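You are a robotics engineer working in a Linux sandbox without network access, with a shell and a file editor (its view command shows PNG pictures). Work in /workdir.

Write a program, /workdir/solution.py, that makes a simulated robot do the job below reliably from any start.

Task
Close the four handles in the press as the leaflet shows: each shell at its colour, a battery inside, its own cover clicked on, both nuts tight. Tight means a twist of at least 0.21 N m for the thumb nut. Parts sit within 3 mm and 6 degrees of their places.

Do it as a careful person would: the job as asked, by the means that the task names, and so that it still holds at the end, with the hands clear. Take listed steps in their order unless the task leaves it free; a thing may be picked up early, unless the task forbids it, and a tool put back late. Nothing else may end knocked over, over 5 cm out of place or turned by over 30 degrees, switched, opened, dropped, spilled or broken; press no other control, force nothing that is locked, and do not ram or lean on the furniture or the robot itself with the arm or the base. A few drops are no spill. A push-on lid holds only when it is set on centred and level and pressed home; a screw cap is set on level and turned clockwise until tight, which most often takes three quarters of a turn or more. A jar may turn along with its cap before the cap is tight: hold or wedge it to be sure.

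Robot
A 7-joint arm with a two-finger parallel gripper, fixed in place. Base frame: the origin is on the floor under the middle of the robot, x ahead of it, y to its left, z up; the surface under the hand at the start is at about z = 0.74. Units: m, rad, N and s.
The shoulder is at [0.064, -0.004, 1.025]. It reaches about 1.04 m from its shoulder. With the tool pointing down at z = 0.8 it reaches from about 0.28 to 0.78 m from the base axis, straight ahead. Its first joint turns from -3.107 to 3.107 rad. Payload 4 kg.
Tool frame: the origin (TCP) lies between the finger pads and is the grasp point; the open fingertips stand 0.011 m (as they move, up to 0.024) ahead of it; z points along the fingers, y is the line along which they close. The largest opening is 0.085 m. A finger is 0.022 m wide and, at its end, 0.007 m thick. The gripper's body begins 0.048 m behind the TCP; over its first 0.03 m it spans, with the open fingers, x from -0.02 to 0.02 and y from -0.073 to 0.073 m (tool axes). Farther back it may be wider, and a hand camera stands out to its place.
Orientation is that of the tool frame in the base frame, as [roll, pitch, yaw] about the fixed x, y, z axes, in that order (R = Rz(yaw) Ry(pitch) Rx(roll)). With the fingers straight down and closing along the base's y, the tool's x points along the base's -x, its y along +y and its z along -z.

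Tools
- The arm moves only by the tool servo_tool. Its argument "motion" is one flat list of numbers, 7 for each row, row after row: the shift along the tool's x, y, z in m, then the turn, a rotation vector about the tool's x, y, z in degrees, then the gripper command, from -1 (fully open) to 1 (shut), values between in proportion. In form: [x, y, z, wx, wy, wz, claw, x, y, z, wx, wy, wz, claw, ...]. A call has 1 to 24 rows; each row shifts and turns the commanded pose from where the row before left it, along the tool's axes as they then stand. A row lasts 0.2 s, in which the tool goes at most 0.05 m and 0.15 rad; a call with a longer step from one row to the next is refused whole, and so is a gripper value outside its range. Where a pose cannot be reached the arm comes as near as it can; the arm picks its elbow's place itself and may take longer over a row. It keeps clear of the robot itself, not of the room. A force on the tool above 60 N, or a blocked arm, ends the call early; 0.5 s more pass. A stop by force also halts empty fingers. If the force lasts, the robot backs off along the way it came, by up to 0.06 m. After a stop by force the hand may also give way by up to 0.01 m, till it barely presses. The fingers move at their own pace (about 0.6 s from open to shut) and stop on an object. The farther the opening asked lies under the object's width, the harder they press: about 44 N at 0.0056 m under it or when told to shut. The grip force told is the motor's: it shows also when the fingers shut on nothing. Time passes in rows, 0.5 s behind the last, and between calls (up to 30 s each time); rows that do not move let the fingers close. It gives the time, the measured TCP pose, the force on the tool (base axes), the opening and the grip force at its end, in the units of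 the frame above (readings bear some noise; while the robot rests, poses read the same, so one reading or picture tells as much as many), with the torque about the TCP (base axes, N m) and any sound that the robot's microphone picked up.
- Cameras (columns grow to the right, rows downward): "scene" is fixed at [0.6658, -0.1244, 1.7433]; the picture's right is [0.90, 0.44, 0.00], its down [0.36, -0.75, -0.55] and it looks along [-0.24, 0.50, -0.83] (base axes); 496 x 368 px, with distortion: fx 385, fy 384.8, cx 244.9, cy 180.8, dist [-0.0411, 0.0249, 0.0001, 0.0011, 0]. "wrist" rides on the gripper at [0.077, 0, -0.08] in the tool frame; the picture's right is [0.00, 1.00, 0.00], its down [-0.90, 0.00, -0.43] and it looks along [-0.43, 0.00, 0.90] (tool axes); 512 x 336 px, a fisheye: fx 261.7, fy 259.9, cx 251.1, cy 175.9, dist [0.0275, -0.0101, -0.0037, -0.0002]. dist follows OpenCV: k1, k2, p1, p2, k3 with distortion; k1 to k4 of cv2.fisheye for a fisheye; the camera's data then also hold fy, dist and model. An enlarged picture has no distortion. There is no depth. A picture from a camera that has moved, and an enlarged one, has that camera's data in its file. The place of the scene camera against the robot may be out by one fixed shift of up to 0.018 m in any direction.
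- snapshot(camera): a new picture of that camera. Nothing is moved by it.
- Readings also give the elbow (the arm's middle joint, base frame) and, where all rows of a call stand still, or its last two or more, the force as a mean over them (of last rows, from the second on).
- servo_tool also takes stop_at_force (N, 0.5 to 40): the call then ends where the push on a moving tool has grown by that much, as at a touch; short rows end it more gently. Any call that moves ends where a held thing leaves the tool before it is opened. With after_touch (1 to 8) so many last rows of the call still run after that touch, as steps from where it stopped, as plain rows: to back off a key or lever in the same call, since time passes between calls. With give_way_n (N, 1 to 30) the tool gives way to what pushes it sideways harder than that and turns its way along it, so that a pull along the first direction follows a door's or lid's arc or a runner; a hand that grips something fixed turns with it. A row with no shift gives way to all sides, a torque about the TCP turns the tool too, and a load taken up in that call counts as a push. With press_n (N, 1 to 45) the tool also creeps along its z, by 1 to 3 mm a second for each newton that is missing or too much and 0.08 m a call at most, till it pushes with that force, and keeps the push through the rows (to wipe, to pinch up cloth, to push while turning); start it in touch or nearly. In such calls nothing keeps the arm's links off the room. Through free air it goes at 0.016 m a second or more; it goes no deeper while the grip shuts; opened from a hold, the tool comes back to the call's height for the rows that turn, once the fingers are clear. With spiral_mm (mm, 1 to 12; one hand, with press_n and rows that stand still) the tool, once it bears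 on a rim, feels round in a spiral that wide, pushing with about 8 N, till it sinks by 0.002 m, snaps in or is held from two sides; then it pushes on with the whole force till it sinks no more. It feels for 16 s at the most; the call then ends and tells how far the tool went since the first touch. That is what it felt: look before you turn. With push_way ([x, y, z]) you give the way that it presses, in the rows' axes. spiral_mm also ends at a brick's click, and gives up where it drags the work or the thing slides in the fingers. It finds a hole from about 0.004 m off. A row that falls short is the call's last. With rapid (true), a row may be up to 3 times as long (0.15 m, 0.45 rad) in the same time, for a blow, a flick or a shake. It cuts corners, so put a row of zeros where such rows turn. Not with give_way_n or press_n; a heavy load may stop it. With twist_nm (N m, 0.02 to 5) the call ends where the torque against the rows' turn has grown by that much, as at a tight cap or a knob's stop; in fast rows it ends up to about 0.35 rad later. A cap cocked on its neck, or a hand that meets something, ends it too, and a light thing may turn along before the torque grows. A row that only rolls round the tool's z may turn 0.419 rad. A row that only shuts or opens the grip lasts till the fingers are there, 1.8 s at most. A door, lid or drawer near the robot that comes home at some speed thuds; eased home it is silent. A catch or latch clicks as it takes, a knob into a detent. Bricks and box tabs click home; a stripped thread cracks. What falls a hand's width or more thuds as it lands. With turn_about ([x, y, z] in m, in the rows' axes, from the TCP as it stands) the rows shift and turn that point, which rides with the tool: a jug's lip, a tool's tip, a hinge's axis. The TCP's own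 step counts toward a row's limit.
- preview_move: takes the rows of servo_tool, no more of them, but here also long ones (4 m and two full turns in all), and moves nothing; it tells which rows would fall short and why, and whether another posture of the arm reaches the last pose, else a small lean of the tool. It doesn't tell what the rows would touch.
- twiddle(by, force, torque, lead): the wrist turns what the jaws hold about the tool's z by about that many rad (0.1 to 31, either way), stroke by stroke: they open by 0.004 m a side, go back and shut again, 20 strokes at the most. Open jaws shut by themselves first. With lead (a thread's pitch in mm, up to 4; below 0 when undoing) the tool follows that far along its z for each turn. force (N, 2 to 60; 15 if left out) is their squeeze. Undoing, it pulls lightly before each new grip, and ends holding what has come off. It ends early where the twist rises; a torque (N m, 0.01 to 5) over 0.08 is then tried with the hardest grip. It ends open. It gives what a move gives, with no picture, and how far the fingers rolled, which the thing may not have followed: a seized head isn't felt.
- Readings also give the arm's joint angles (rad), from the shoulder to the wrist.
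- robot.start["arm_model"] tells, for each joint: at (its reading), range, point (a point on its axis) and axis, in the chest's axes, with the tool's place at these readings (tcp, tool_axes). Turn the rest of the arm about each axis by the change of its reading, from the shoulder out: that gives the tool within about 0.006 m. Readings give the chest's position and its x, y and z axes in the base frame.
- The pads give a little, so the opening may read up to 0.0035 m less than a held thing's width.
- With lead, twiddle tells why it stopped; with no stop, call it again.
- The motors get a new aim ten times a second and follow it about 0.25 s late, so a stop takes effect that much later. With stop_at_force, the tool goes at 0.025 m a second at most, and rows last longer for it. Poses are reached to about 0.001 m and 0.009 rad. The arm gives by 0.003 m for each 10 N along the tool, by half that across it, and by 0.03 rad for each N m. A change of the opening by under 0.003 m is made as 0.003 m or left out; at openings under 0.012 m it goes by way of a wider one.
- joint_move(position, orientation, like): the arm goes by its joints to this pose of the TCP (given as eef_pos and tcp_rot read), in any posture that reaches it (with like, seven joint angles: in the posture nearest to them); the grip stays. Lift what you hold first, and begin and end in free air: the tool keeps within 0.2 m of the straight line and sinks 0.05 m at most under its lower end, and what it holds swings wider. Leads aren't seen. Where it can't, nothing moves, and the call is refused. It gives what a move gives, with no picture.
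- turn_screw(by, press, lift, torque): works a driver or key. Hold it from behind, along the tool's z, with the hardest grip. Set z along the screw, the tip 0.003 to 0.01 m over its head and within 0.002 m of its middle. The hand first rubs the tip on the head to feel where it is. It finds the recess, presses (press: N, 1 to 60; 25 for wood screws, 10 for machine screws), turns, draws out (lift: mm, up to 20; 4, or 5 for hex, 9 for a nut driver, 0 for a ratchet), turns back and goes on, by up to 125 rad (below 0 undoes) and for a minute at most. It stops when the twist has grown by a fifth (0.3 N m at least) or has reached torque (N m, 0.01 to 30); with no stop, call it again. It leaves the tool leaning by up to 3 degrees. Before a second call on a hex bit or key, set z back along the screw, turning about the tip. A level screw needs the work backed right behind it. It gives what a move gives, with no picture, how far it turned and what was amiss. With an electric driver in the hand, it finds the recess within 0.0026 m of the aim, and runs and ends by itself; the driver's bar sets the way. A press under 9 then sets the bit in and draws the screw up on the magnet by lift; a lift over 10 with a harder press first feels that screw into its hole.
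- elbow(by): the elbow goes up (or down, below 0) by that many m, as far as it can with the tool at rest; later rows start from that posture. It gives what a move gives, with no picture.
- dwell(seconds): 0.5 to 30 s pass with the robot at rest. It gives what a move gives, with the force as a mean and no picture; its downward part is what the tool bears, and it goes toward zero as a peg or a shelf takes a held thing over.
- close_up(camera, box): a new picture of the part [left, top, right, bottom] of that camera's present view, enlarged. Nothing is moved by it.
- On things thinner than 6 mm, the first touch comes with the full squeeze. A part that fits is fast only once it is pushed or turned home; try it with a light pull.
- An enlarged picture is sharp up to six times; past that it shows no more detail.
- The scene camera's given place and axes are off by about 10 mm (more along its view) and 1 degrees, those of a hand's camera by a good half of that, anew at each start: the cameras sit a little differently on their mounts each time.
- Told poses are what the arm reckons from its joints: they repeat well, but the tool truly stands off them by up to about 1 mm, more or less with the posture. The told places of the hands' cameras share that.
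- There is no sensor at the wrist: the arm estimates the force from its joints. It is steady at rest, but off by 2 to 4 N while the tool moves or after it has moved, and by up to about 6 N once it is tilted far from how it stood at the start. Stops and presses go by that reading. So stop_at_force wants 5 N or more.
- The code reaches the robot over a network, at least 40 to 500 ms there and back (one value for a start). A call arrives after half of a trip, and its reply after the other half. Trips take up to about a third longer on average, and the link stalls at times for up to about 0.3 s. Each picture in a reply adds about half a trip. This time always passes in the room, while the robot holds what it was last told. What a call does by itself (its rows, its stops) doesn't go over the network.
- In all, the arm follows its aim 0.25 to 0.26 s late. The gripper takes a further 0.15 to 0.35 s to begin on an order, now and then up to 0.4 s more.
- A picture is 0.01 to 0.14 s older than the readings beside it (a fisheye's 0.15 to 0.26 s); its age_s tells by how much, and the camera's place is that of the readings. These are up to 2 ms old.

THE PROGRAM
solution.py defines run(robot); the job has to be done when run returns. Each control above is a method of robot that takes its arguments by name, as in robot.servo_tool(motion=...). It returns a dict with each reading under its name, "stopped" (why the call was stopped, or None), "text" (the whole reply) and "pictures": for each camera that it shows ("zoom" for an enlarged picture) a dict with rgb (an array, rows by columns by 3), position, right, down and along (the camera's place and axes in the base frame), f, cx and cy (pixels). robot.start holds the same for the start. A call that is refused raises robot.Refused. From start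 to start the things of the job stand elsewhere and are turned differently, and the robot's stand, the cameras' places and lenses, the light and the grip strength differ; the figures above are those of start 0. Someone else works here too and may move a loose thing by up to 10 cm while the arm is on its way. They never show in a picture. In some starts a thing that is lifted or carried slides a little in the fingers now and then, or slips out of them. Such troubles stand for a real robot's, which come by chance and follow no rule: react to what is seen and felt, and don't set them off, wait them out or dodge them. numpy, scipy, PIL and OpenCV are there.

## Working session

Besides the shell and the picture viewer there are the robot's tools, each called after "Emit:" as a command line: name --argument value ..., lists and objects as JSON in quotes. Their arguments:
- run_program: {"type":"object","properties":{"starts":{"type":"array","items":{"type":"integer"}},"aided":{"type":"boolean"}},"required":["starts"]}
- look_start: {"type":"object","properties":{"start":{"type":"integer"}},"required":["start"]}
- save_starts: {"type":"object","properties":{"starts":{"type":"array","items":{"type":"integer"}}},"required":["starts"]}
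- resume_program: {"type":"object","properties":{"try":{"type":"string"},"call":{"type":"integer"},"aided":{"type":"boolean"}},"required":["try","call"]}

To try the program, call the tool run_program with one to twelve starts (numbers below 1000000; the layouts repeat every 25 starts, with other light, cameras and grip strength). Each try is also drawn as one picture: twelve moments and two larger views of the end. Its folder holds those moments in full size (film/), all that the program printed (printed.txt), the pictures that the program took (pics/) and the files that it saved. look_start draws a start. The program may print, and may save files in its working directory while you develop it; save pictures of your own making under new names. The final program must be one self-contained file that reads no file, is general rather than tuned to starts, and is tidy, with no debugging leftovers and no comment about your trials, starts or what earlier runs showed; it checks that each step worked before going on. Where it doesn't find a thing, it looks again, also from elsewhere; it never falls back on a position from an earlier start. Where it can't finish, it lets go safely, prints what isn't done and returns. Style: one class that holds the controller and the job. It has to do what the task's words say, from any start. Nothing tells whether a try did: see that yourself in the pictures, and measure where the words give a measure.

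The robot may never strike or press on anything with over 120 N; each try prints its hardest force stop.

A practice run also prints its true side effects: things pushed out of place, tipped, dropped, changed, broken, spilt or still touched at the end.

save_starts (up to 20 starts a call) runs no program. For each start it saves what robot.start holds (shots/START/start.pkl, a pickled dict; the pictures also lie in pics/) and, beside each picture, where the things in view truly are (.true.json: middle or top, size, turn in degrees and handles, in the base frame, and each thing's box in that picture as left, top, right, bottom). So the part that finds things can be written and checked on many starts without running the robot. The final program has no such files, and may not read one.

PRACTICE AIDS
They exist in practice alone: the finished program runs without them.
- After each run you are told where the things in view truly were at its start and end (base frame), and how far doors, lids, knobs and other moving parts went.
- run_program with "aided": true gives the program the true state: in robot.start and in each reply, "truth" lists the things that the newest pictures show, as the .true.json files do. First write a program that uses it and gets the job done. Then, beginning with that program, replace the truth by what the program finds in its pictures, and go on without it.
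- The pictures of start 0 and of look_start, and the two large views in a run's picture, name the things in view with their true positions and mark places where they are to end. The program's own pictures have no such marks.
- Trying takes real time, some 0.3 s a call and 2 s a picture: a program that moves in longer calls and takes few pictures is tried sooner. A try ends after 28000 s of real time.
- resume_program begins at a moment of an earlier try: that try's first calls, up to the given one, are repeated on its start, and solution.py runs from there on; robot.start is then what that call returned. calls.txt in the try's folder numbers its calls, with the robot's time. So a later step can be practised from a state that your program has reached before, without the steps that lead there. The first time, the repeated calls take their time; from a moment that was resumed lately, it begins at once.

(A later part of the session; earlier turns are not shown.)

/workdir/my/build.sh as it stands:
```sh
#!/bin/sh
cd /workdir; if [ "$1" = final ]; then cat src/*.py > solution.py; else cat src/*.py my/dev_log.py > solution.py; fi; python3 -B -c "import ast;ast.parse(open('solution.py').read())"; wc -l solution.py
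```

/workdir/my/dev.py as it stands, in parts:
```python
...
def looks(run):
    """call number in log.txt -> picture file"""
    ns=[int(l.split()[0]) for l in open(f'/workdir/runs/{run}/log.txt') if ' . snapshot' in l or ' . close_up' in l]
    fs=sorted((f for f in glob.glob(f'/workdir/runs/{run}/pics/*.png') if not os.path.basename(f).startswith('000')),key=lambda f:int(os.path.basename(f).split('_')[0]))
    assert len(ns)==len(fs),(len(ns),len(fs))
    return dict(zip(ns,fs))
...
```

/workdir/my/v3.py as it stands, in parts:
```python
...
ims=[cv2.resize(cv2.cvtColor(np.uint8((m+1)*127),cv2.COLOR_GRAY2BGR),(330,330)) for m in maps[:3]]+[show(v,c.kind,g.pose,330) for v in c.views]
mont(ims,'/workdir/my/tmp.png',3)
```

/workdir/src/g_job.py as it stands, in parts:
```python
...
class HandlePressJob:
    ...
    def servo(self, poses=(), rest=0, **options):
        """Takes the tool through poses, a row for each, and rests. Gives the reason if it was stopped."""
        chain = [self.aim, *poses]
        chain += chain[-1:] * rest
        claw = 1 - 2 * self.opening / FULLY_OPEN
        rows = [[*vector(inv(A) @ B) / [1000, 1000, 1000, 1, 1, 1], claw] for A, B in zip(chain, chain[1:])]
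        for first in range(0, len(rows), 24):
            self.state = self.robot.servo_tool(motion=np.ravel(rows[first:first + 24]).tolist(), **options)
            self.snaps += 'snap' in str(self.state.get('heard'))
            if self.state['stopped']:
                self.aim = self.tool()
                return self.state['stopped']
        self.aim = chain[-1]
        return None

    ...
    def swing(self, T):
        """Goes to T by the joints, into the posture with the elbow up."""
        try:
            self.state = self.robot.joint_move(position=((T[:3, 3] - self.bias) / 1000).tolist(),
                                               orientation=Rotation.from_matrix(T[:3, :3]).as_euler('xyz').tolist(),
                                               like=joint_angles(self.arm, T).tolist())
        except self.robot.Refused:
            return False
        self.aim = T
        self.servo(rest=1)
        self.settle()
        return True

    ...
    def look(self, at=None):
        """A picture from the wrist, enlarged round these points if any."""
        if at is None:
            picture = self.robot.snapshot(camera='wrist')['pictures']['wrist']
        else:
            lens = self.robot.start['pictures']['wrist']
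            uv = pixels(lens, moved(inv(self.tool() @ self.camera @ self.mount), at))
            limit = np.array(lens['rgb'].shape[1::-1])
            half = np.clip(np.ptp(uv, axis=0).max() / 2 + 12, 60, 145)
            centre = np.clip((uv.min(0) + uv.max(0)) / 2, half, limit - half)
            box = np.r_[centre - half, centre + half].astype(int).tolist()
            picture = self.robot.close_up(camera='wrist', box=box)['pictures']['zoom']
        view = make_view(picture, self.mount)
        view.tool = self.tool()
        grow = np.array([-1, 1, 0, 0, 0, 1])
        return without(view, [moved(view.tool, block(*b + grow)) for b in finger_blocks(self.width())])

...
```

```bash
cd /workdir && my/ev 032_start159 | cut -c1-190; awk '{print $4}' runs/031_start159/calls.txt | sed 's/servo_tool/s/;s/snapshot/P/;s/close_up/Z/;s/twiddle/T/;s/joint_move/J/;s/elbow/E/' | tr -d '\n' | fold -w 100; echo; ls runs/031_start159/pics | wc -l
```

```text
31 <green shell [-122.8 245.3 -13.4 0. 0. 62.2]> hold=[-10. 0. 30.7 -0. 0. 0. ] 9 w=44 open=64 goal=True cost=0.0)
44 <blue shell [-59.1 370.3 -13.4 0. 0. -17. ]> hold=[-23. 0. 39.5 -0. -8. -0. ] 16.5 w=44 open=64 goal=True cost=4.3)
61 <pink shell [-9.4 212.6 -13.1 0. 0. -179.6]> hold=[-23. 0. 39.5 -0. -8. -0. ] 16.5 w=44 open=64 goal=True cost=9.2)
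77 <yellow shell [161.3 326.5 -13.2 0. 0. 159.6]> hold=[17.6 -0. 32. 70.3 -0. 165.7] 9 w=44 open=64 goal=False cost=15.1)
82 free_spot (array([27.3, 272.3, 18.7, -0.2, -46. , -44.7]), 'lying', array([40. , 260. , -13.6, -0. , -0. , 135. ]), 'up', np.float64(1.0), 'drop', 0, np.True_) (0.3s)
90 <yellow shell [39.3 260.8 -13.5 -0. -0. 134.9]> hold=[-10. 0. 30.7 -0. 0. 0. ] 9 w=44 open=64 goal=True cost=0.8)
103 <black battery [-136.8 22.8 -13.6 0. 0. -6.8]> hold=[0. 0. 37.5 -0. 0. 0. ] 15 w=38 open=58 goal=True cost=0.0)
116 <black battery [-126. 110.8 -13.6 0. 0. 0.6]> hold=[0. 0. 37.5 -0. 0. 0. ] 15 w=38 open=58 goal=True cost=0.1)
120 stopped in row 4: the held thing left the tool; the commanded pose is now the measured one stopped in row 4=the held thing left the tool; the commanded pose is now th
122 < take False (0.1s)
134 EXAMINE close black battery score=1.51 [-125.4 118.5 -1.6] tilt=3
136 <black battery [-126. 119.3 -13.6 -0. -0. 155.1]> hold=[-0. -0. 37.5 -0. -0. 180. ] 15 w=38 open=58 goal=True cost=0.2)
140 stopped in row 4: the held thing left the tool; the commanded pose is now the measured one stopped in row 4=the held thing left the tool; the commanded pose is now th
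142 < take False (0.1s)
154 EXAMINE close black battery score=1.52 [-129.8 109.3 -2.2] tilt=4
156 <black battery [-130.4 110.4 -13.6 0. -0. -21.3]> hold=[0. 0. 37.5 -0. 0. 0. ] 15 w=38 open=58 goal=True cost=0.2)
162 < take False (0.1s)
174 EXAMINE close black battery score=1.55 [-120.9 177.1 -2. ] tilt=3
174 < way_out way [23.1 -9.6] [-120.9 177.1 34.4 -0. -0. 33.3] cost=1.9 (2.3s)
193 EXAMINE close black battery score=1.60 [-109.6 155.9 -2.1] tilt=4
195 <black battery [-110.4 156.8 -13.6 -0. -0. -19.7]> hold=[0. 0. 37.5 -0. 0. 0. ] 15 w=38 open=58 goal=True cost=0.2)
208 <black battery [119.2 -41.2 -13.6 0. 0. 85.6]> hold=[0. 0. 37.5 -0. 0. 0. ] 15 w=38 open=58 goal=True cost=0.5)
221 <black battery [-133.2 -76.3 -13.6 0. 0. 93.8]> hold=[0. 0. 37.5 -0. 0. 0. ] 15 w=38 open=58 goal=True cost=0.6)
234 <blue cover [57.7 -222.8 -1.7 0. 0. -1.9]> hold=[-5. 0. 19.7 -0. 0. 0. ] -2 w=44 open=62 goal=True cost=1.0)
239 stopped in row 6: the held thing left the tool; the commanded pose is now the measured one stopped in row 6=the held thing left the tool; the commanded pose is now th
241 < insert False (0.1s)
253 EXAMINE close blue cover score=1.24 [34.2 -187.6 2.7] tilt=2
253 <blue cover tumbled [34.2 -187.5 -0.3 1.6 -0.4 6.3]> hold=[-2. 0. 23.6 -0. 8. 0. ] 0.6 w=44 open=62 goal=True cost=3.3)
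275 <yellow cover [-86. -218. -1.9 0. 0. -1.9]> hold=[-5. 0. 19.7 -0. 0. 0. ] -2 w=44 open=62 goal=True cost=1.0)
293 <green cover [54.9 -298.9 -1.9 0. 0. -1.9]> hold=[-5. 0. 19.7 -0. 0. 0. ] -2 w=44 open=62 goal=True cost=0.3)
311 <pink cover [-89.1 -294.2 -1.8 0. 0. -1.9]> hold=[-5. 0. 19.7 -0. 0. 0. ] -2 w=44 open=62 goal=True cost=0.3)
331 <red bar [-211. -53.2 -13.6 0. 0. 90.5]> hold=[0. 0. 28.9 -0. 0. 0. ] 5 w=22 open=42 goal=True cost=0.5)
347 <black nut [64.4 -421. -13.3 0. 0. -45. ]> hold=[-0. 0. 26.2 -0. -0. 15. ] 3 w=32 open=52 goal=True cost=0.0)
383 <black nut [116. 424.7 -13.4 0. 0. -45. ]> hold=[-0. -11.6 28.6 23.5 -23.5 87.8] 3 w=32 open=52 goal=False cost=9.8)
388 free_spot (array([32.8, 251.3, 13.3, 0. , -29.8, 45. ]), 'lying', array([40. , 260. , -13.6, -0. , -0. , -45. ]), 'up', np.float64(1.0), 'drop', 0, np.True_) (0.2s)
395 <black nut [41.7 260.4 -13.4 -0. -0. -45. ]> hold=[-0. 0. 26.2 -0. -0. 75. ] 3 w=32 open=52 goal=True cost=0.0)
JsPsPsPsPsPsPsPsPsPsssssZssssZsPssssssZssssZssEsPssssssZssssZsEsPssssZsssssssEsPsssssZssssZsPsssssss
sPsPsPsZsZsZssssssssssssssJssPsPsPsZsZsZssssssssssssssssJssPsPsPsZsZsZsPsssssZssssZsssssssZsEsPsssss
ZssssZsPsssssZssssZsssssssZsssssssZsssssssZsEsPsssssZssssZsssssssZsssssssZsssssssZsPsssssZssssZsssss
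ssPsssssZssssZssssssPsssssZssssZssssssPssssssssPsPsPsZsZsZssssssssZssssZssssssPsssssssZsssssZsPsssss
ZsssssTsssZssTsssZssTsssZsPsPsPsPsPsPsPsPsPsPsPssssZssssPsPsPsZsZsZsssssssssssssPsPsPsZsZsZsssssssss
ssssPsPsPsZsZsZsPssssssssPsPsPsZsZsZsPsssssZsssssTsssZssTsssZssTsssZsZssTsssZsZssTsssZs
268
```

```bash
cd /workdir && ls runs/031_start159/pics | grep png | tr '\n' ' ' | sed 's/_wrist.png/w/g;s/_zoom.png/z/g'; echo; cat > my/sheet.py <<'EOF'
import sys,glob,cv2,numpy as np,os
run=sys.argv[1]; a,b=int(sys.argv[2]),int(sys.argv[3]); cols=int(sys.argv[4]) if len(sys.argv)>4 else 5
fs=[f for f in sorted(glob.glob(f'/workdir/runs/{run}/pics/*.png')) if a<=int(os.path.basename(f)[:3])<=b]
W,H=1500//cols,1000//cols
ims=[]
for f in fs:
    im=cv2.imread(f); s=min(W/im.shape[1],H/im.shape[0]); im=cv2.resize(im,None,fx=s,fy=s,interpolation=cv2.INTER_AREA)
    c=np.zeros((H,W,3),np.uint8); c[:im.shape[0],:im.shape[1]]=im[:H,:W]; cv2.putText(c,os.path.basename(f)[:5],(3,14),0,0.5,(0,255,255),1); ims.append(c)
while len(ims)%cols: ims.append(np.zeros((H,W,3),np.uint8))
cv2.imwrite('/workdir/my/tmp.png',np.vstack([np.hstack(ims[i:i+cols]) for i in range(0,len(ims),cols)]))
EOF
python3 my/sheet.py 031_start159 90 190
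```

```text
000_scene.png 000w 004w 006w 009w 011w 014w 016w 019w 022w 025w 033z 040z 042w 052z 058z 064w 073z 079z 083w 090z 102w 109z 115z 117w 127w 130w 132w 134z 137z 139z 160w 162w 164w 167z 169z 171z 200w 202w 204w 206z 209z 211z 213w 220z 225z 233z 238w 244z 249z 252w 258z 263z 272z 280z 289z 293w 299z 304z 313z 321z 330z 332w 338z 343z 352w 358z 363z 371w 377z 382z 390w 399w 401w 403w 405z 408z 410z 419z 424z 432w 440z 447z 449w 455z 466z 474z 481z 484w 486w 488w 490w 492w 494w 496w 498w 500w 502w 504w 509z 514w 516w 518w 521z 523z 525z 539w 541w 543w 545z 548z 550z 564w 566w 568w 570z 572z 574z 577w 586w 588w 590w 592z 594z 596z 598w 604z 615z 623z 630z 632z 640z 642z 649z 
```

View /workdir/my/tmp.png

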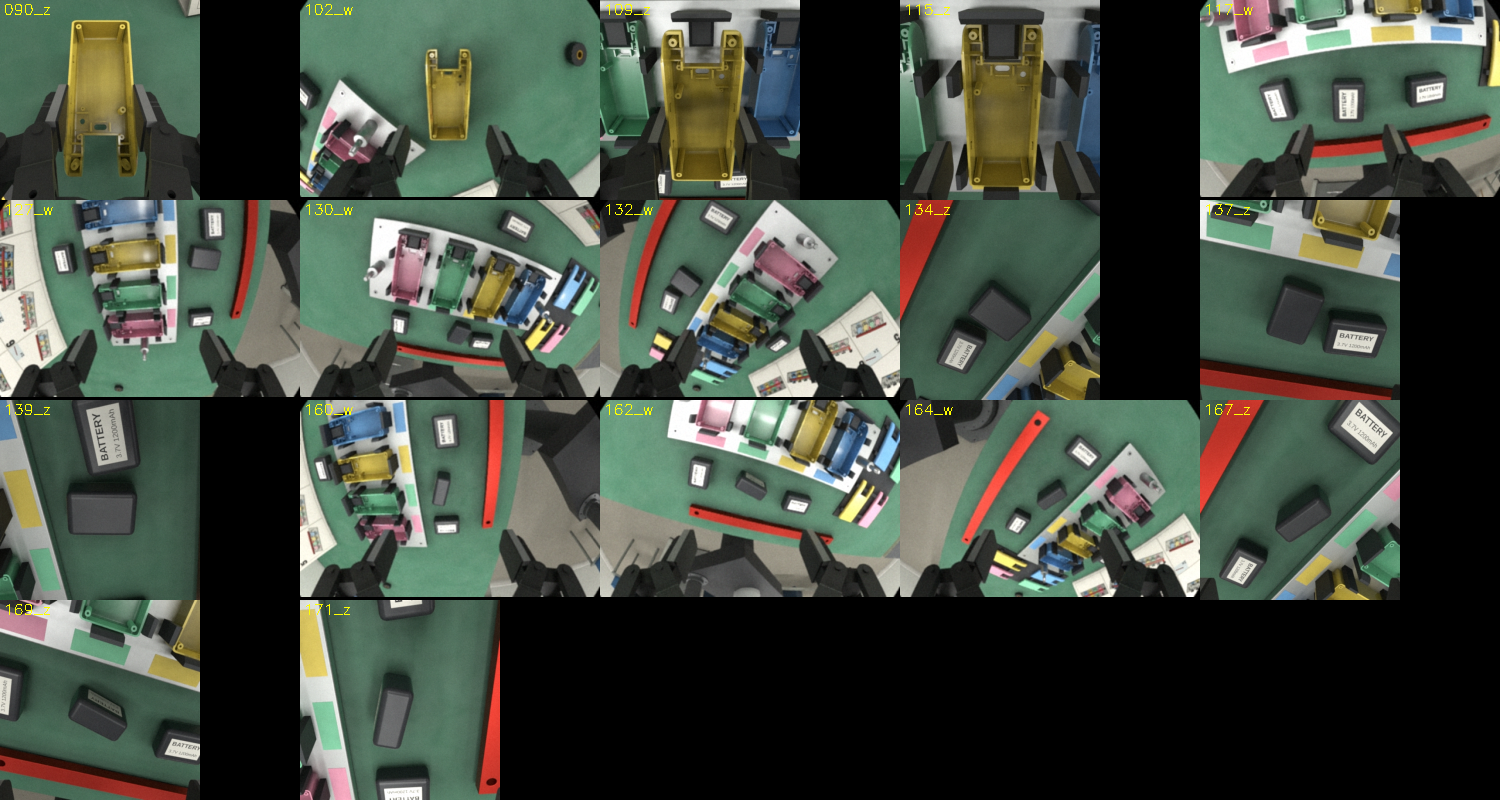

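```bash
cd /workdir && python3 my/sheet.py 031_start159 498 604 6
```

```text
(no output)
```

View /workdir/my/tmp.png

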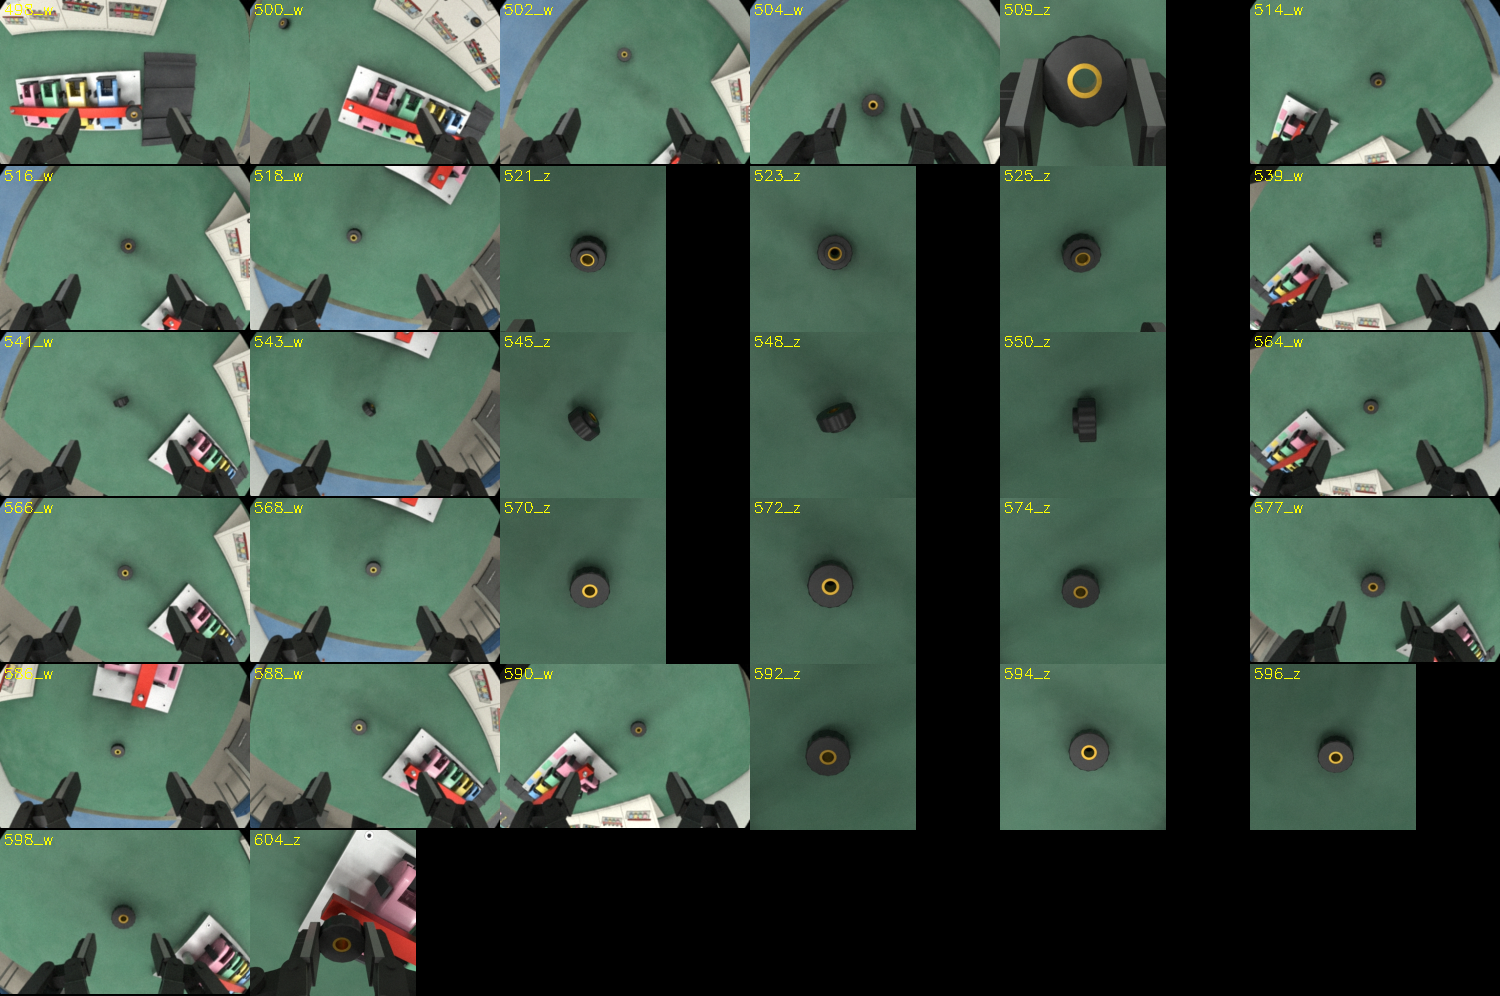

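```bash
cd /workdir && my/build.sh final && cmp solution.py my/final_v1.py
```

```text
1912 solution.py
```

Emit:
run_program --starts '[12,13,14,15,16,17,18,19,20,21,22,23]'

```text
start 12: the program ran to its end; ended at 1145 s after 330 calls; force stops 0; side effects: none; picture: runs/033_start12/film.png
truly, at the start (base frame, m): pink handle shell middle [0.464, 0.659, 0.754], turned 86.0 degrees; battery pack middle [0.278, 0.419, 0.752], turned 113.0 degrees; green handle shell middle [0.318, 0.542, 0.754], turned -2.0 degrees; battery pack middle [0.397, 0.356, 0.752], turned 137.0 degrees; yellow handle shell middle [0.236, 0.658, 0.754], turned 72.0 degrees; battery pack middle [0.44, 0.302, 0.752], turned 51.0 degrees; blue handle shell middle [0.152, 0.534, 0.754], turned -129.0 degrees; battery pack middle [0.507, 0.227, 0.752], turned 67.0 degrees; clamp bar middle [0.347, 0.261, 0.748], turned -42.0 degrees; pink handle cover middle [0.628, 0.105, 0.756], turned 39.0 degrees; green handle cover middle [0.74, 0.196, 0.756], turned 39.0 degrees; yellow handle cover middle [0.58, 0.165, 0.756], turned 39.0 degrees; blue handle cover middle [0.692, 0.255, 0.756], turned 39.0 degrees; thumb nut middle [0.185, 0.712, 0.748], turned 44.0 degrees; thumb nut middle [0.832, 0.17, 0.748], turned 94.0 degrees
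truly, at the end (base frame, m): pink handle shell middle [0.452, 0.487, 0.767], turned 45.0 degrees; green handle shell middle [0.501, 0.437, 0.767], turned 45.0 degrees; yellow handle shell middle [0.55, 0.387, 0.767], turned 45.0 degrees; blue handle shell middle [0.599, 0.338, 0.767], turned 45.0 degrees; clamp bar middle [0.517, 0.404, 0.796], turned -45.0 degrees; pink handle cover middle [0.451, 0.486, 0.784], turned 45.0 degrees; green handle cover middle [0.501, 0.436, 0.784], turned 45.0 degrees; yellow handle cover middle [0.549, 0.386, 0.784], turned 45.0 degrees; blue handle cover middle [0.599, 0.337, 0.784], turned 45.0 degrees; thumb nut middle [0.405, 0.515, 0.813], turned 55.0 degrees; thumb nut middle [0.629, 0.292, 0.813], turned 84.0 degrees; cover rest middle [0.661, 0.181, 0.746], turned -51.0 degrees; leaflet middle [0.764, 0.509, 0.873], turned -30.0 degrees
Done: four handles are closed and clamped, and both nuts are tight.

start 13: the program ran to its end; ended at 1394 s after 469 calls; force stops 0; side effects: none; picture: runs/033_start13/film.png
truly, at the start (base frame, m): pink handle shell middle [0.289, 0.641, 0.754], turned 48.0 degrees; battery pack middle [0.133, 0.654, 0.752], turned 143.0 degrees; green handle shell middle [0.148, 0.493, 0.754], turned 173.0 degrees; battery pack middle [0.247, 0.419, 0.752], turned -48.0 degrees; yellow handle shell middle [0.237, 0.805, 0.754], turned -81.0 degrees; battery pack middle [0.299, 0.369, 0.752], turned 36.0 degrees; blue handle shell middle [0.029, 0.599, 0.754], turned 18.0 degrees; battery pack middle [0.398, 0.236, 0.752], turned -160.0 degrees; clamp bar middle [0.246, 0.279, 0.748], turned -47.0 degrees; pink handle cover middle [0.524, 0.097, 0.756], turned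 49.0 degrees; green handle cover middle [0.618, 0.206, 0.756], turned 49.0 degrees; yellow handle cover middle [0.467, 0.147, 0.756], turned 49.0 degrees; blue handle cover middle [0.561, 0.256, 0.756], turned 49.0 degrees; thumb nut middle [0.095, 0.778, 0.748], turned 93.0 degrees; thumb nut middle [0.65, 0.056, 0.748], turned -27.0 degrees; cover rest middle [0.543, 0.178, 0.746], turned -41.0 degrees
truly, at the end (base frame, m): pink handle shell middle [0.344, 0.522, 0.767], turned 45.0 degrees; green handle shell middle [0.394, 0.472, 0.767], turned 45.0 degrees; yellow handle shell middle [0.443, 0.423, 0.767], turned 45.0 degrees; blue handle shell middle [0.493, 0.374, 0.767], turned 45.0 degrees; clamp bar middle [0.412, 0.439, 0.796], turned -45.0 degrees; pink handle cover middle [0.344, 0.521, 0.784], turned 45.0 degrees; green handle cover middle [0.394, 0.471, 0.784], turned 45.0 degrees; yellow handle cover middle [0.442, 0.422, 0.784], turned 45.0 degrees; blue handle cover middle [0.492, 0.373, 0.784], turned 45.0 degrees; thumb nut middle [0.299, 0.551, 0.813], turned 70.0 degrees; thumb nut middle [0.522, 0.328, 0.813], turned 23.0 degrees; cover rest middle [0.544, 0.165, 0.746], turned -45.0 degrees; leaflet middle [0.633, 0.602, 0.873], turned -31.0 degrees
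Done: four handles are closed and clamped, and both nuts are tight.

start 14: the program ran to its end; ended at 1039 s after 350 calls; force stops 0; side effects: none; picture: runs/033_start14/film.png
truly, at the start (base frame, m): pink handle shell middle [0.313, 0.676, 0.754], turned -17.0 degrees; battery pack middle [0.284, 0.403, 0.752], turned -107.0 degrees; green handle shell middle [0.227, 0.586, 0.754], turned 58.0 degrees; battery pack middle [0.406, 0.594, 0.752], turned 138.0 degrees; yellow handle shell middle [0.245, 0.848, 0.754], turned -163.0 degrees; battery pack middle [0.397, 0.256, 0.752], turned -76.0 degrees; blue handle shell middle [0.07, 0.569, 0.754], turned -38.0 degrees; battery pack middle [0.475, 0.079, 0.752], turned -143.0 degrees; clamp bar middle [0.261, 0.288, 0.748], turned -48.0 degrees; pink handle cover middle [0.596, 0.126, 0.756], turned 51.0 degrees; green handle cover middle [0.686, 0.239, 0.756], turned 51.0 degrees; yellow handle cover middle [0.537, 0.174, 0.756], turned 51.0 degrees; blue handle cover middle [0.627, 0.286, 0.756], turned 51.0 degrees; thumb nut middle [0.127, 0.695, 0.748], turned -36.0 degrees; thumb nut middle [0.705, 0.074, 0.748], turned -42.0 degrees
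truly, at the end (base frame, m): pink handle shell middle [0.346, 0.522, 0.767], turned 45.0 degrees; green handle shell middle [0.394, 0.472, 0.767], turned 45.0 degrees; yellow handle shell middle [0.444, 0.424, 0.767], turned 45.0 degrees; blue handle shell middle [0.494, 0.374, 0.767], turned 45.0 degrees; clamp bar middle [0.411, 0.44, 0.796], turned -45.0 degrees; pink handle cover middle [0.345, 0.521, 0.784], turned 45.0 degrees; green handle cover middle [0.393, 0.471, 0.784], turned 45.0 degrees; yellow handle cover middle [0.443, 0.423, 0.784], turned 45.0 degrees; blue handle cover middle [0.493, 0.373, 0.784], turned 45.0 degrees; thumb nut middle [0.299, 0.551, 0.813], turned -76.0 degrees; thumb nut middle [0.522, 0.328, 0.813], turned -18.0 degrees; cover rest middle [0.613, 0.207, 0.746], turned -39.0 degrees; leaflet middle [0.616, 0.611, 0.873], turned -47.0 degrees
Done: four handles are closed and clamped, and both nuts are tight.

start 15: the program ran to its end; ended at 1077 s after 361 calls; force stops 0; side effects: none; picture: runs/033_start15/film.png
truly, at the start (base frame, m): pink handle shell middle [0.358, 0.695, 0.754], turned 103.0 degrees; battery pack middle [0.221, 0.41, 0.752], turned 117.0 degrees; green handle shell middle [0.152, 0.5, 0.754], turned 95.0 degrees; battery pack middle [0.274, 0.361, 0.752], turned -149.0 degrees; yellow handle shell middle [0.242, 0.798, 0.754], turned -99.0 degrees; battery pack middle [0.333, 0.293, 0.752], turned 125.0 degrees; blue handle shell middle [0.241, 0.633, 0.754], turned -121.0 degrees; battery pack middle [0.429, 0.264, 0.752], turned 177.0 degrees; clamp bar middle [0.205, 0.328, 0.748], turned 137.0 degrees; pink handle cover middle [0.599, 0.153, 0.756], turned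 53.0 degrees; green handle cover middle [0.684, 0.268, 0.756], turned 53.0 degrees; yellow handle cover middle [0.538, 0.198, 0.756], turned 53.0 degrees; blue handle cover middle [0.623, 0.313, 0.756], turned 53.0 degrees; thumb nut middle [0.072, 0.704, 0.748], turned -25.0 degrees; thumb nut middle [0.601, 0.039, 0.748], turned -150.0 degrees; cover rest middle [0.612, 0.234, 0.746], turned -37.0 degrees
truly, at the end (base frame, m): pink handle shell middle [0.345, 0.523, 0.767], turned 45.0 degrees; green handle shell middle [0.395, 0.473, 0.767], turned 45.0 degrees; yellow handle shell middle [0.444, 0.424, 0.767], turned 45.0 degrees; blue handle shell middle [0.493, 0.373, 0.767], turned 45.0 degrees; clamp bar middle [0.41, 0.44, 0.796], turned 135.0 degrees; pink handle cover middle [0.344, 0.522, 0.784], turned 45.0 degrees; green handle cover middle [0.394, 0.472, 0.784], turned 45.0 degrees; yellow handle cover middle [0.443, 0.423, 0.784], turned 45.0 degrees; blue handle cover middle [0.492, 0.372, 0.784], turned 45.0 degrees; thumb nut middle [0.299, 0.551, 0.813], turned -77.0 degrees; thumb nut middle [0.522, 0.328, 0.813], turned -141.0 degrees; cover rest middle [0.612, 0.234, 0.746], turned -37.0 degrees; leaflet middle [0.657, 0.579, 0.873], turned -49.0 degrees
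Done: four handles are closed and clamped, and both nuts are tight.

start 16: the program ran to its end; ended at 1136 s after 368 calls; force stops 0; side effects: none; picture: runs/033_start16/film.png
truly, at the start (base frame, m): pink handle shell middle [0.301, 0.592, 0.754], turned 42.0 degrees; battery pack middle [0.26, 0.39, 0.752], turned -160.0 degrees; green handle shell middle [0.193, 0.483, 0.754], turned 25.0 degrees; battery pack middle [0.302, 0.338, 0.752], turned 41.0 degrees; yellow handle shell middle [0.184, 0.617, 0.754], turned 23.0 degrees; battery pack middle [0.374, 0.272, 0.752], turned 167.0 degrees; blue handle shell middle [0.043, 0.581, 0.754], turned 123.0 degrees; battery pack middle [0.477, 0.169, 0.752], turned 43.0 degrees; clamp bar middle [0.264, 0.272, 0.748], turned -49.0 degrees; pink handle cover middle [0.664, 0.174, 0.756], turned 54.0 degrees; green handle cover middle [0.748, 0.291, 0.756], turned 54.0 degrees; yellow handle cover middle [0.602, 0.219, 0.756], turned 54.0 degrees; blue handle cover middle [0.687, 0.335, 0.756], turned 54.0 degrees; thumb nut middle [0.12, 0.667, 0.748], turned -7.0 degrees; thumb nut middle [0.818, 0.162, 0.748], turned -28.0 degrees
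truly, at the end (base frame, m): pink handle shell middle [0.38, 0.486, 0.767], turned 45.0 degrees; green handle shell middle [0.43, 0.438, 0.767], turned 45.0 degrees; yellow handle shell middle [0.48, 0.388, 0.767], turned 45.0 degrees; blue handle shell middle [0.529, 0.339, 0.767], turned 45.0 degrees; clamp bar middle [0.447, 0.403, 0.796], turned -45.0 degrees; pink handle cover middle [0.379, 0.485, 0.784], turned 45.0 degrees; green handle cover middle [0.429, 0.437, 0.784], turned 45.0 degrees; yellow handle cover middle [0.479, 0.388, 0.784], turned 45.0 degrees; blue handle cover middle [0.528, 0.338, 0.784], turned 45.0 degrees; thumb nut middle [0.334, 0.516, 0.813], turned -59.0 degrees; thumb nut middle [0.558, 0.292, 0.813], turned -34.0 degrees; cover rest middle [0.676, 0.256, 0.746], turned -36.0 degrees; leaflet middle [0.546, 0.644, 0.873], turned -32.0 degrees
Done: four handles are closed and clamped, and both nuts are tight.

start 17: the program ran to its end; ended at 1082 s after 341 calls; force stops 0; side effects: none; picture: runs/033_start17/film.png
truly, at the start (base frame, m): pink handle shell middle [0.36, 0.748, 0.754], turned 55.0 degrees; battery pack middle [0.441, 0.295, 0.752], turned 151.0 degrees; green handle shell middle [0.175, 0.543, 0.754], turned 28.0 degrees; battery pack middle [0.365, 0.388, 0.752], turned -136.0 degrees; yellow handle shell middle [0.251, 0.779, 0.754], turned 54.0 degrees; battery pack middle [0.508, 0.106, 0.752], turned 90.0 degrees; blue handle shell middle [0.076, 0.774, 0.754], turned -88.0 degrees; battery pack middle [0.58, 0.044, 0.752], turned -50.0 degrees; clamp bar middle [0.314, 0.314, 0.748], turned -43.0 degrees; pink handle cover middle [0.594, 0.188, 0.756], turned 42.0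 degrees; green handle cover middle [0.7, 0.284, 0.756], turned 42.0 degrees; yellow handle cover middle [0.543, 0.244, 0.756], turned 42.0 degrees; blue handle cover middle [0.65, 0.341, 0.756], turned 42.0 degrees; thumb nut middle [0.154, 0.653, 0.748], turned -137.0 degrees; thumb nut middle [0.668, 0.106, 0.748], turned -117.0 degrees
truly, at the end (base frame, m): pink handle shell middle [0.38, 0.557, 0.767], turned 45.0 degrees; green handle shell middle [0.43, 0.508, 0.767], turned 45.0 degrees; yellow handle shell middle [0.478, 0.458, 0.767], turned 45.0 degrees; blue handle shell middle [0.529, 0.409, 0.767], turned 45.0 degrees; clamp bar middle [0.445, 0.475, 0.796], turned -45.0 degrees; pink handle cover middle [0.379, 0.556, 0.784], turned 45.0 degrees; green handle cover middle [0.429, 0.507, 0.784], turned 45.0 degrees; yellow handle cover middle [0.478, 0.457, 0.784], turned 45.0 degrees; blue handle cover middle [0.528, 0.409, 0.784], turned 45.0 degrees; thumb nut middle [0.334, 0.586, 0.813], turned 178.0 degrees; thumb nut middle [0.558, 0.363, 0.813], turned -123.0 degrees; cover rest middle [0.623, 0.265, 0.746], turned -48.0 degrees; leaflet middle [0.691, 0.593, 0.873], turned -37.0 degrees
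Done: four handles are closed and clamped, and both nuts are tight.

start 18: the program ran to its end; ended at 1035 s after 344 calls; force stops 0; side effects: none; picture: runs/033_start18/film.png
truly, at the start (base frame, m): pink handle shell middle [0.24, 0.612, 0.754], turned -35.0 degrees; battery pack middle [0.243, 0.418, 0.752], turned 59.0 degrees; green handle shell middle [0.164, 0.521, 0.754], turned -124.0 degrees; battery pack middle [0.292, 0.377, 0.752], turned 47.0 degrees; yellow handle shell middle [0.307, 0.834, 0.754], turned -98.0 degrees; battery pack middle [0.376, 0.297, 0.752], turned -89.0 degrees; blue handle shell middle [0.035, 0.546, 0.754], turned 78.0 degrees; battery pack middle [0.424, 0.23, 0.752], turned -148.0 degrees; clamp bar middle [0.285, 0.237, 0.748], turned -43.0 degrees; pink handle cover middle [0.568, 0.068, 0.756], turned 49.0 degrees; green handle cover middle [0.662, 0.177, 0.756], turned 49.0 degrees; yellow handle cover middle [0.51, 0.118, 0.756], turned 49.0 degrees; blue handle cover middle [0.605, 0.227, 0.756], turned 49.0 degrees; thumb nut middle [0.095, 0.717, 0.748], turned 120.0 degrees; thumb nut middle [0.837, 0.247, 0.748], turned 85.0 degrees; cover rest middle [0.587, 0.148, 0.746], turned -41.0 degrees
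truly, at the end (base frame, m): pink handle shell middle [0.345, 0.523, 0.767], turned 45.0 degrees; green handle shell middle [0.395, 0.473, 0.767], turned 45.0 degrees; yellow handle shell middle [0.443, 0.423, 0.767], turned 45.0 degrees; blue handle shell middle [0.493, 0.374, 0.767], turned 45.0 degrees; clamp bar middle [0.411, 0.438, 0.796], turned 135.0 degrees; pink handle cover middle [0.344, 0.522, 0.784], turned 45.0 degrees; green handle cover middle [0.394, 0.472, 0.784], turned 45.0 degrees; yellow handle cover middle [0.442, 0.422, 0.784], turned 45.0 degrees; blue handle cover middle [0.492, 0.373, 0.784], turned 45.0 degrees; thumb nut middle [0.299, 0.551, 0.813], turned 123.0 degrees; thumb nut middle [0.522, 0.328, 0.813], turned 87.0 degrees; leaflet middle [0.543, 0.62, 0.873], turned -53.0 degrees; cover rest middle [0.587, 0.149, 0.746], turned -41.0 degrees
Done: four handles are closed and clamped, and both nuts are tight.

start 19: the program ran to its end; ended at 1090 s after 337 calls; force stops 0; side effects: none; picture: runs/033_start19/film.png
truly, at the start (base frame, m): pink handle shell middle [0.278, 0.713, 0.754], turned 83.0 degrees; battery pack middle [0.267, 0.468, 0.752], turned 26.0 degrees; green handle shell middle [0.146, 0.612, 0.754], turned -21.0 degrees; battery pack middle [0.396, 0.358, 0.752], turned -131.0 degrees; yellow handle shell middle [0.186, 0.808, 0.754], turned 24.0 degrees; battery pack middle [0.305, 0.416, 0.752], turned -136.0 degrees; blue handle shell middle [0.077, 0.56, 0.754], turned 141.0 degrees; battery pack middle [0.429, 0.298, 0.752], turned 132.0 degrees; clamp bar middle [0.246, 0.369, 0.748], turned -47.0 degrees; pink handle cover middle [0.535, 0.161, 0.756], turned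 43.0 degrees; green handle cover middle [0.639, 0.26, 0.756], turned 43.0 degrees; yellow handle cover middle [0.483, 0.216, 0.756], turned 43.0 degrees; blue handle cover middle [0.587, 0.316, 0.756], turned 43.0 degrees; thumb nut middle [0.043, 0.691, 0.748], turned -124.0 degrees; thumb nut middle [0.696, 0.171, 0.748], turned -116.0 degrees; cover rest middle [0.562, 0.239, 0.746], turned -47.0 degrees
truly, at the end (base frame, m): pink handle shell middle [0.345, 0.593, 0.767], turned 45.0 degrees; green handle shell middle [0.395, 0.544, 0.767], turned 45.0 degrees; yellow handle shell middle [0.444, 0.495, 0.767], turned 45.0 degrees; blue handle shell middle [0.494, 0.445, 0.767], turned 45.0 degrees; clamp bar middle [0.411, 0.51, 0.796], turned -45.0 degrees; pink handle cover middle [0.344, 0.592, 0.784], turned 45.0 degrees; green handle cover middle [0.394, 0.543, 0.784], turned 45.0 degrees; yellow handle cover middle [0.443, 0.494, 0.784], turned 45.0 degrees; blue handle cover middle [0.493, 0.444, 0.784], turned 45.0 degrees; thumb nut middle [0.299, 0.622, 0.813], turned -162.0 degrees; thumb nut middle [0.522, 0.398, 0.813], turned -104.0 degrees; cover rest middle [0.562, 0.239, 0.746], turned -47.0 degrees; leaflet middle [0.558, 0.722, 0.873], turned -53.0 degrees
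Done: four handles are closed and clamped, and both nuts are tight.

start 20: the program ran to its end; ended at 1231 s after 399 calls; force stops 0; side effects: none; picture: runs/033_start20/film.png
truly, at the start (base frame, m): pink handle shell middle [0.319, 0.598, 0.754], turned 43.0 degrees; battery pack middle [0.283, 0.358, 0.752], turned -138.0 degrees; green handle shell middle [0.233, 0.483, 0.754], turned 18.0 degrees; battery pack middle [0.186, 0.374, 0.752], turned 162.0 degrees; yellow handle shell middle [0.311, 0.75, 0.754], turned 28.0 degrees; battery pack middle [0.381, 0.311, 0.752], turned -89.0 degrees; blue handle shell middle [0.071, 0.51, 0.754], turned 147.0 degrees; battery pack middle [0.409, 0.223, 0.752], turned -11.0 degrees; clamp bar middle [0.363, 0.165, 0.748], turned -45.0 degrees; pink handle cover middle [0.665, 0.08, 0.756], turned 46.0 degrees; green handle cover middle [0.764, 0.185, 0.756], turned 46.0 degrees; yellow handle cover middle [0.61, 0.133, 0.756], turned 46.0 degrees; blue handle cover middle [0.709, 0.237, 0.756], turned 46.0 degrees; thumb nut middle [0.21, 0.586, 0.748], turned -111.0 degrees; thumb nut middle [0.799, 0.04, 0.748], turned -149.0 degrees
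truly, at the end (base frame, m): pink handle shell middle [0.416, 0.451, 0.767], turned 45.0 degrees; green handle shell middle [0.465, 0.402, 0.767], turned 45.0 degrees; yellow handle shell middle [0.515, 0.353, 0.767], turned 45.0 degrees; blue handle shell middle [0.565, 0.303, 0.767], turned 45.0 degrees; clamp bar middle [0.481, 0.369, 0.796], turned -45.0 degrees; pink handle cover middle [0.415, 0.45, 0.784], turned 45.0 degrees; green handle cover middle [0.464, 0.401, 0.784], turned 45.0 degrees; yellow handle cover middle [0.514, 0.352, 0.784], turned 45.0 degrees; blue handle cover middle [0.564, 0.302, 0.784], turned 45.0 degrees; thumb nut middle [0.37, 0.48, 0.813], turned -150.0 degrees; thumb nut middle [0.593, 0.257, 0.813], turned -139.0 degrees; cover rest middle [0.688, 0.16, 0.746], turned -44.0 degrees; leaflet middle [0.66, 0.599, 0.873], turned -36.0 degrees
Done: four handles are closed and clamped, and both nuts are tight.

start 21: the program ran to its end; ended at 1044 s after 337 calls; force stops 0; side effects: none; picture: runs/033_start21/film.png
truly, at the start (base frame, m): pink handle shell middle [0.489, 0.629, 0.754], turned 41.0 degrees; battery pack middle [0.364, 0.327, 0.752], turned 140.0 degrees; green handle shell middle [0.28, 0.405, 0.754], turned 153.0 degrees; battery pack middle [0.419, 0.249, 0.752], turned 74.0 degrees; yellow handle shell middle [0.236, 0.566, 0.754], turned -66.0 degrees; battery pack middle [0.565, -0.038, 0.752], turned 118.0 degrees; blue handle shell middle [0.133, 0.484, 0.754], turned -90.0 degrees; battery pack middle [0.518, 0.151, 0.752], turned -80.0 degrees; clamp bar middle [0.383, 0.164, 0.748], turned -50.0 degrees; pink handle cover middle [0.66, 0.009, 0.756], turned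 40.0 degrees; green handle cover middle [0.771, 0.101, 0.756], turned 40.0 degrees; yellow handle cover middle [0.612, 0.067, 0.756], turned 40.0 degrees; blue handle cover middle [0.723, 0.159, 0.756], turned 40.0 degrees; thumb nut middle [0.303, 0.655, 0.748], turned 75.0 degrees; thumb nut middle [0.844, 0.043, 0.748], turned -60.0 degrees; cover rest middle [0.693, 0.085, 0.746], turned -50.0 degrees
truly, at the end (base frame, m): pink handle shell middle [0.451, 0.417, 0.767], turned 45.0 degrees; green handle shell middle [0.501, 0.367, 0.767], turned 45.0 degrees; yellow handle shell middle [0.55, 0.318, 0.767], turned 45.0 degrees; blue handle shell middle [0.6, 0.268, 0.767], turned 45.0 degrees; clamp bar middle [0.517, 0.333, 0.796], turned -45.0 degrees; pink handle cover middle [0.45, 0.416, 0.784], turned 45.0 degrees; green handle cover middle [0.5, 0.367, 0.784], turned 45.0 degrees; yellow handle cover middle [0.549, 0.317, 0.784], turned 45.0 degrees; blue handle cover middle [0.599, 0.267, 0.784], turned 45.0 degrees; thumb nut middle [0.405, 0.445, 0.813], turned 53.0 degrees; thumb nut middle [0.629, 0.222, 0.813], turned -62.0 degrees; cover rest middle [0.693, 0.085, 0.746], turned -50.0 degrees; leaflet middle [0.738, 0.45, 0.873], turned -56.0 degrees
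Done: four handles are closed and clamped, and both nuts are tight.

start 22: the program ran to its end; ended at 1108 s after 356 calls; force stops 0; side effects: none; picture: runs/033_start22/film.png
truly, at the start (base frame, m): pink handle shell middle [0.336, 0.479, 0.754], turned -33.0 degrees; battery pack middle [0.399, 0.713, 0.752], turned -41.0 degrees; green handle shell middle [0.248, 0.412, 0.754], turned -129.0 degrees; battery pack middle [0.392, 0.331, 0.752], turned 61.0 degrees; yellow handle shell middle [0.25, 0.636, 0.754], turned -75.0 degrees; battery pack middle [0.662, -0.006, 0.752], turned 61.0 degrees; blue handle shell middle [0.163, 0.539, 0.754], turned -92.0 degrees; battery pack middle [0.535, 0.209, 0.752], turned -149.0 degrees; clamp bar middle [0.415, 0.208, 0.748], turned -44.0 degrees; pink handle cover middle [0.744, 0.084, 0.756], turned 37.0 degrees; green handle cover middle [0.859, 0.171, 0.756], turned 37.0 degrees; yellow handle cover middle [0.698, 0.144, 0.756], turned 37.0 degrees; blue handle cover middle [0.813, 0.231, 0.756], turned 37.0 degrees; thumb nut middle [0.15, 0.708, 0.748], turned -145.0 degrees; thumb nut middle [0.756, -0.064, 0.748], turned -90.0 degrees
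truly, at the end (base frame, m): pink handle shell middle [0.487, 0.452, 0.767], turned 45.0 degrees; green handle shell middle [0.536, 0.403, 0.767], turned 45.0 degrees; yellow handle shell middle [0.586, 0.353, 0.767], turned 45.0 degrees; blue handle shell middle [0.635, 0.304, 0.767], turned 45.0 degrees; clamp bar middle [0.552, 0.37, 0.796], turned -45.0 degrees; pink handle cover middle [0.486, 0.451, 0.784], turned 45.0 degrees; green handle cover middle [0.535, 0.402, 0.784], turned 45.0 degrees; yellow handle cover middle [0.585, 0.352, 0.784], turned 45.0 degrees; blue handle cover middle [0.634, 0.303, 0.784], turned 45.0 degrees; thumb nut middle [0.44, 0.48, 0.813], turned 152.0 degrees; thumb nut middle [0.664, 0.257, 0.813], turned -81.0 degrees; cover rest middle [0.78, 0.158, 0.746], turned -53.0 degrees; leaflet middle [0.712, 0.612, 0.873], turned -34.0 degrees
Done: four handles are closed and clamped, and both nuts are tight.

start 23: the program ran to its end; ended at 1002 s after 418 calls; force stops 0; side effects: cp bar on the floor; picture: runs/033_start23/film.png
truly, at the start (base frame, m): pink handle shell middle [0.286, 0.578, 0.754], turned 169.0 degrees; battery pack middle [0.107, 0.605, 0.752], turned -123.0 degrees; green handle shell middle [0.196, 0.49, 0.754], turned 40.0 degrees; battery pack middle [0.251, 0.45, 0.752], turned -134.0 degrees; yellow handle shell middle [0.255, 0.723, 0.754], turned 50.0 degrees; battery pack middle [0.421, 0.276, 0.752], turned 45.0 degrees; blue handle shell middle [0.067, 0.5, 0.754], turned -20.0 degrees; battery pack middle [0.308, 0.395, 0.752], turned 142.0 degrees; clamp bar middle [0.282, 0.252, 0.748], turned -43.0 degrees; pink handle cover middle [0.579, 0.031, 0.756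], turned 45.0 degrees; green handle cover middle [0.681, 0.132, 0.756], turned 45.0 degrees; yellow handle cover middle [0.525, 0.085, 0.756], turned 45.0 degrees; blue handle cover middle [0.627, 0.186, 0.756], turned 45.0 degrees; thumb nut middle [0.027, 0.708, 0.748], turned 73.0 degrees; thumb nut middle [0.895, 0.236, 0.748], turned -173.0 degrees; cover rest middle [0.604, 0.11, 0.746], turned -45.0 degrees
truly, at the end (base frame, m): pink handle shell middle [0.381, 0.487, 0.767], turned 45.0 degrees; green handle shell middle [0.431, 0.437, 0.767], turned 45.0 degrees; yellow handle shell middle [0.479, 0.387, 0.767], turned 45.0 degrees; blue handle shell middle [0.529, 0.339, 0.767], turned 45.0 degrees; clamp bar middle [0.214, 0.146, 0.008], turned -58.0 degrees; pink handle cover middle [0.38, 0.486, 0.784], turned 45.0 degrees; green handle cover middle [0.43, 0.436, 0.784], turned 45.0 degrees; yellow handle cover middle [0.478, 0.386, 0.784], turned 45.0 degrees; blue handle cover middle [0.528, 0.338, 0.784], turned 45.0 degrees; thumb nut middle [0.027, 0.708, 0.748], turned 73.0 degrees; thumb nut middle [0.895, 0.236, 0.748], turned -173.0 degrees; cover rest middle [0.604, 0.11, 0.746], turned -45.0 degrees; leaflet middle [0.711, 0.501, 0.873], turned -58.0 degrees
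Stopped: a bar was not found. Not done: 1 x bar, 2 x nut.
```

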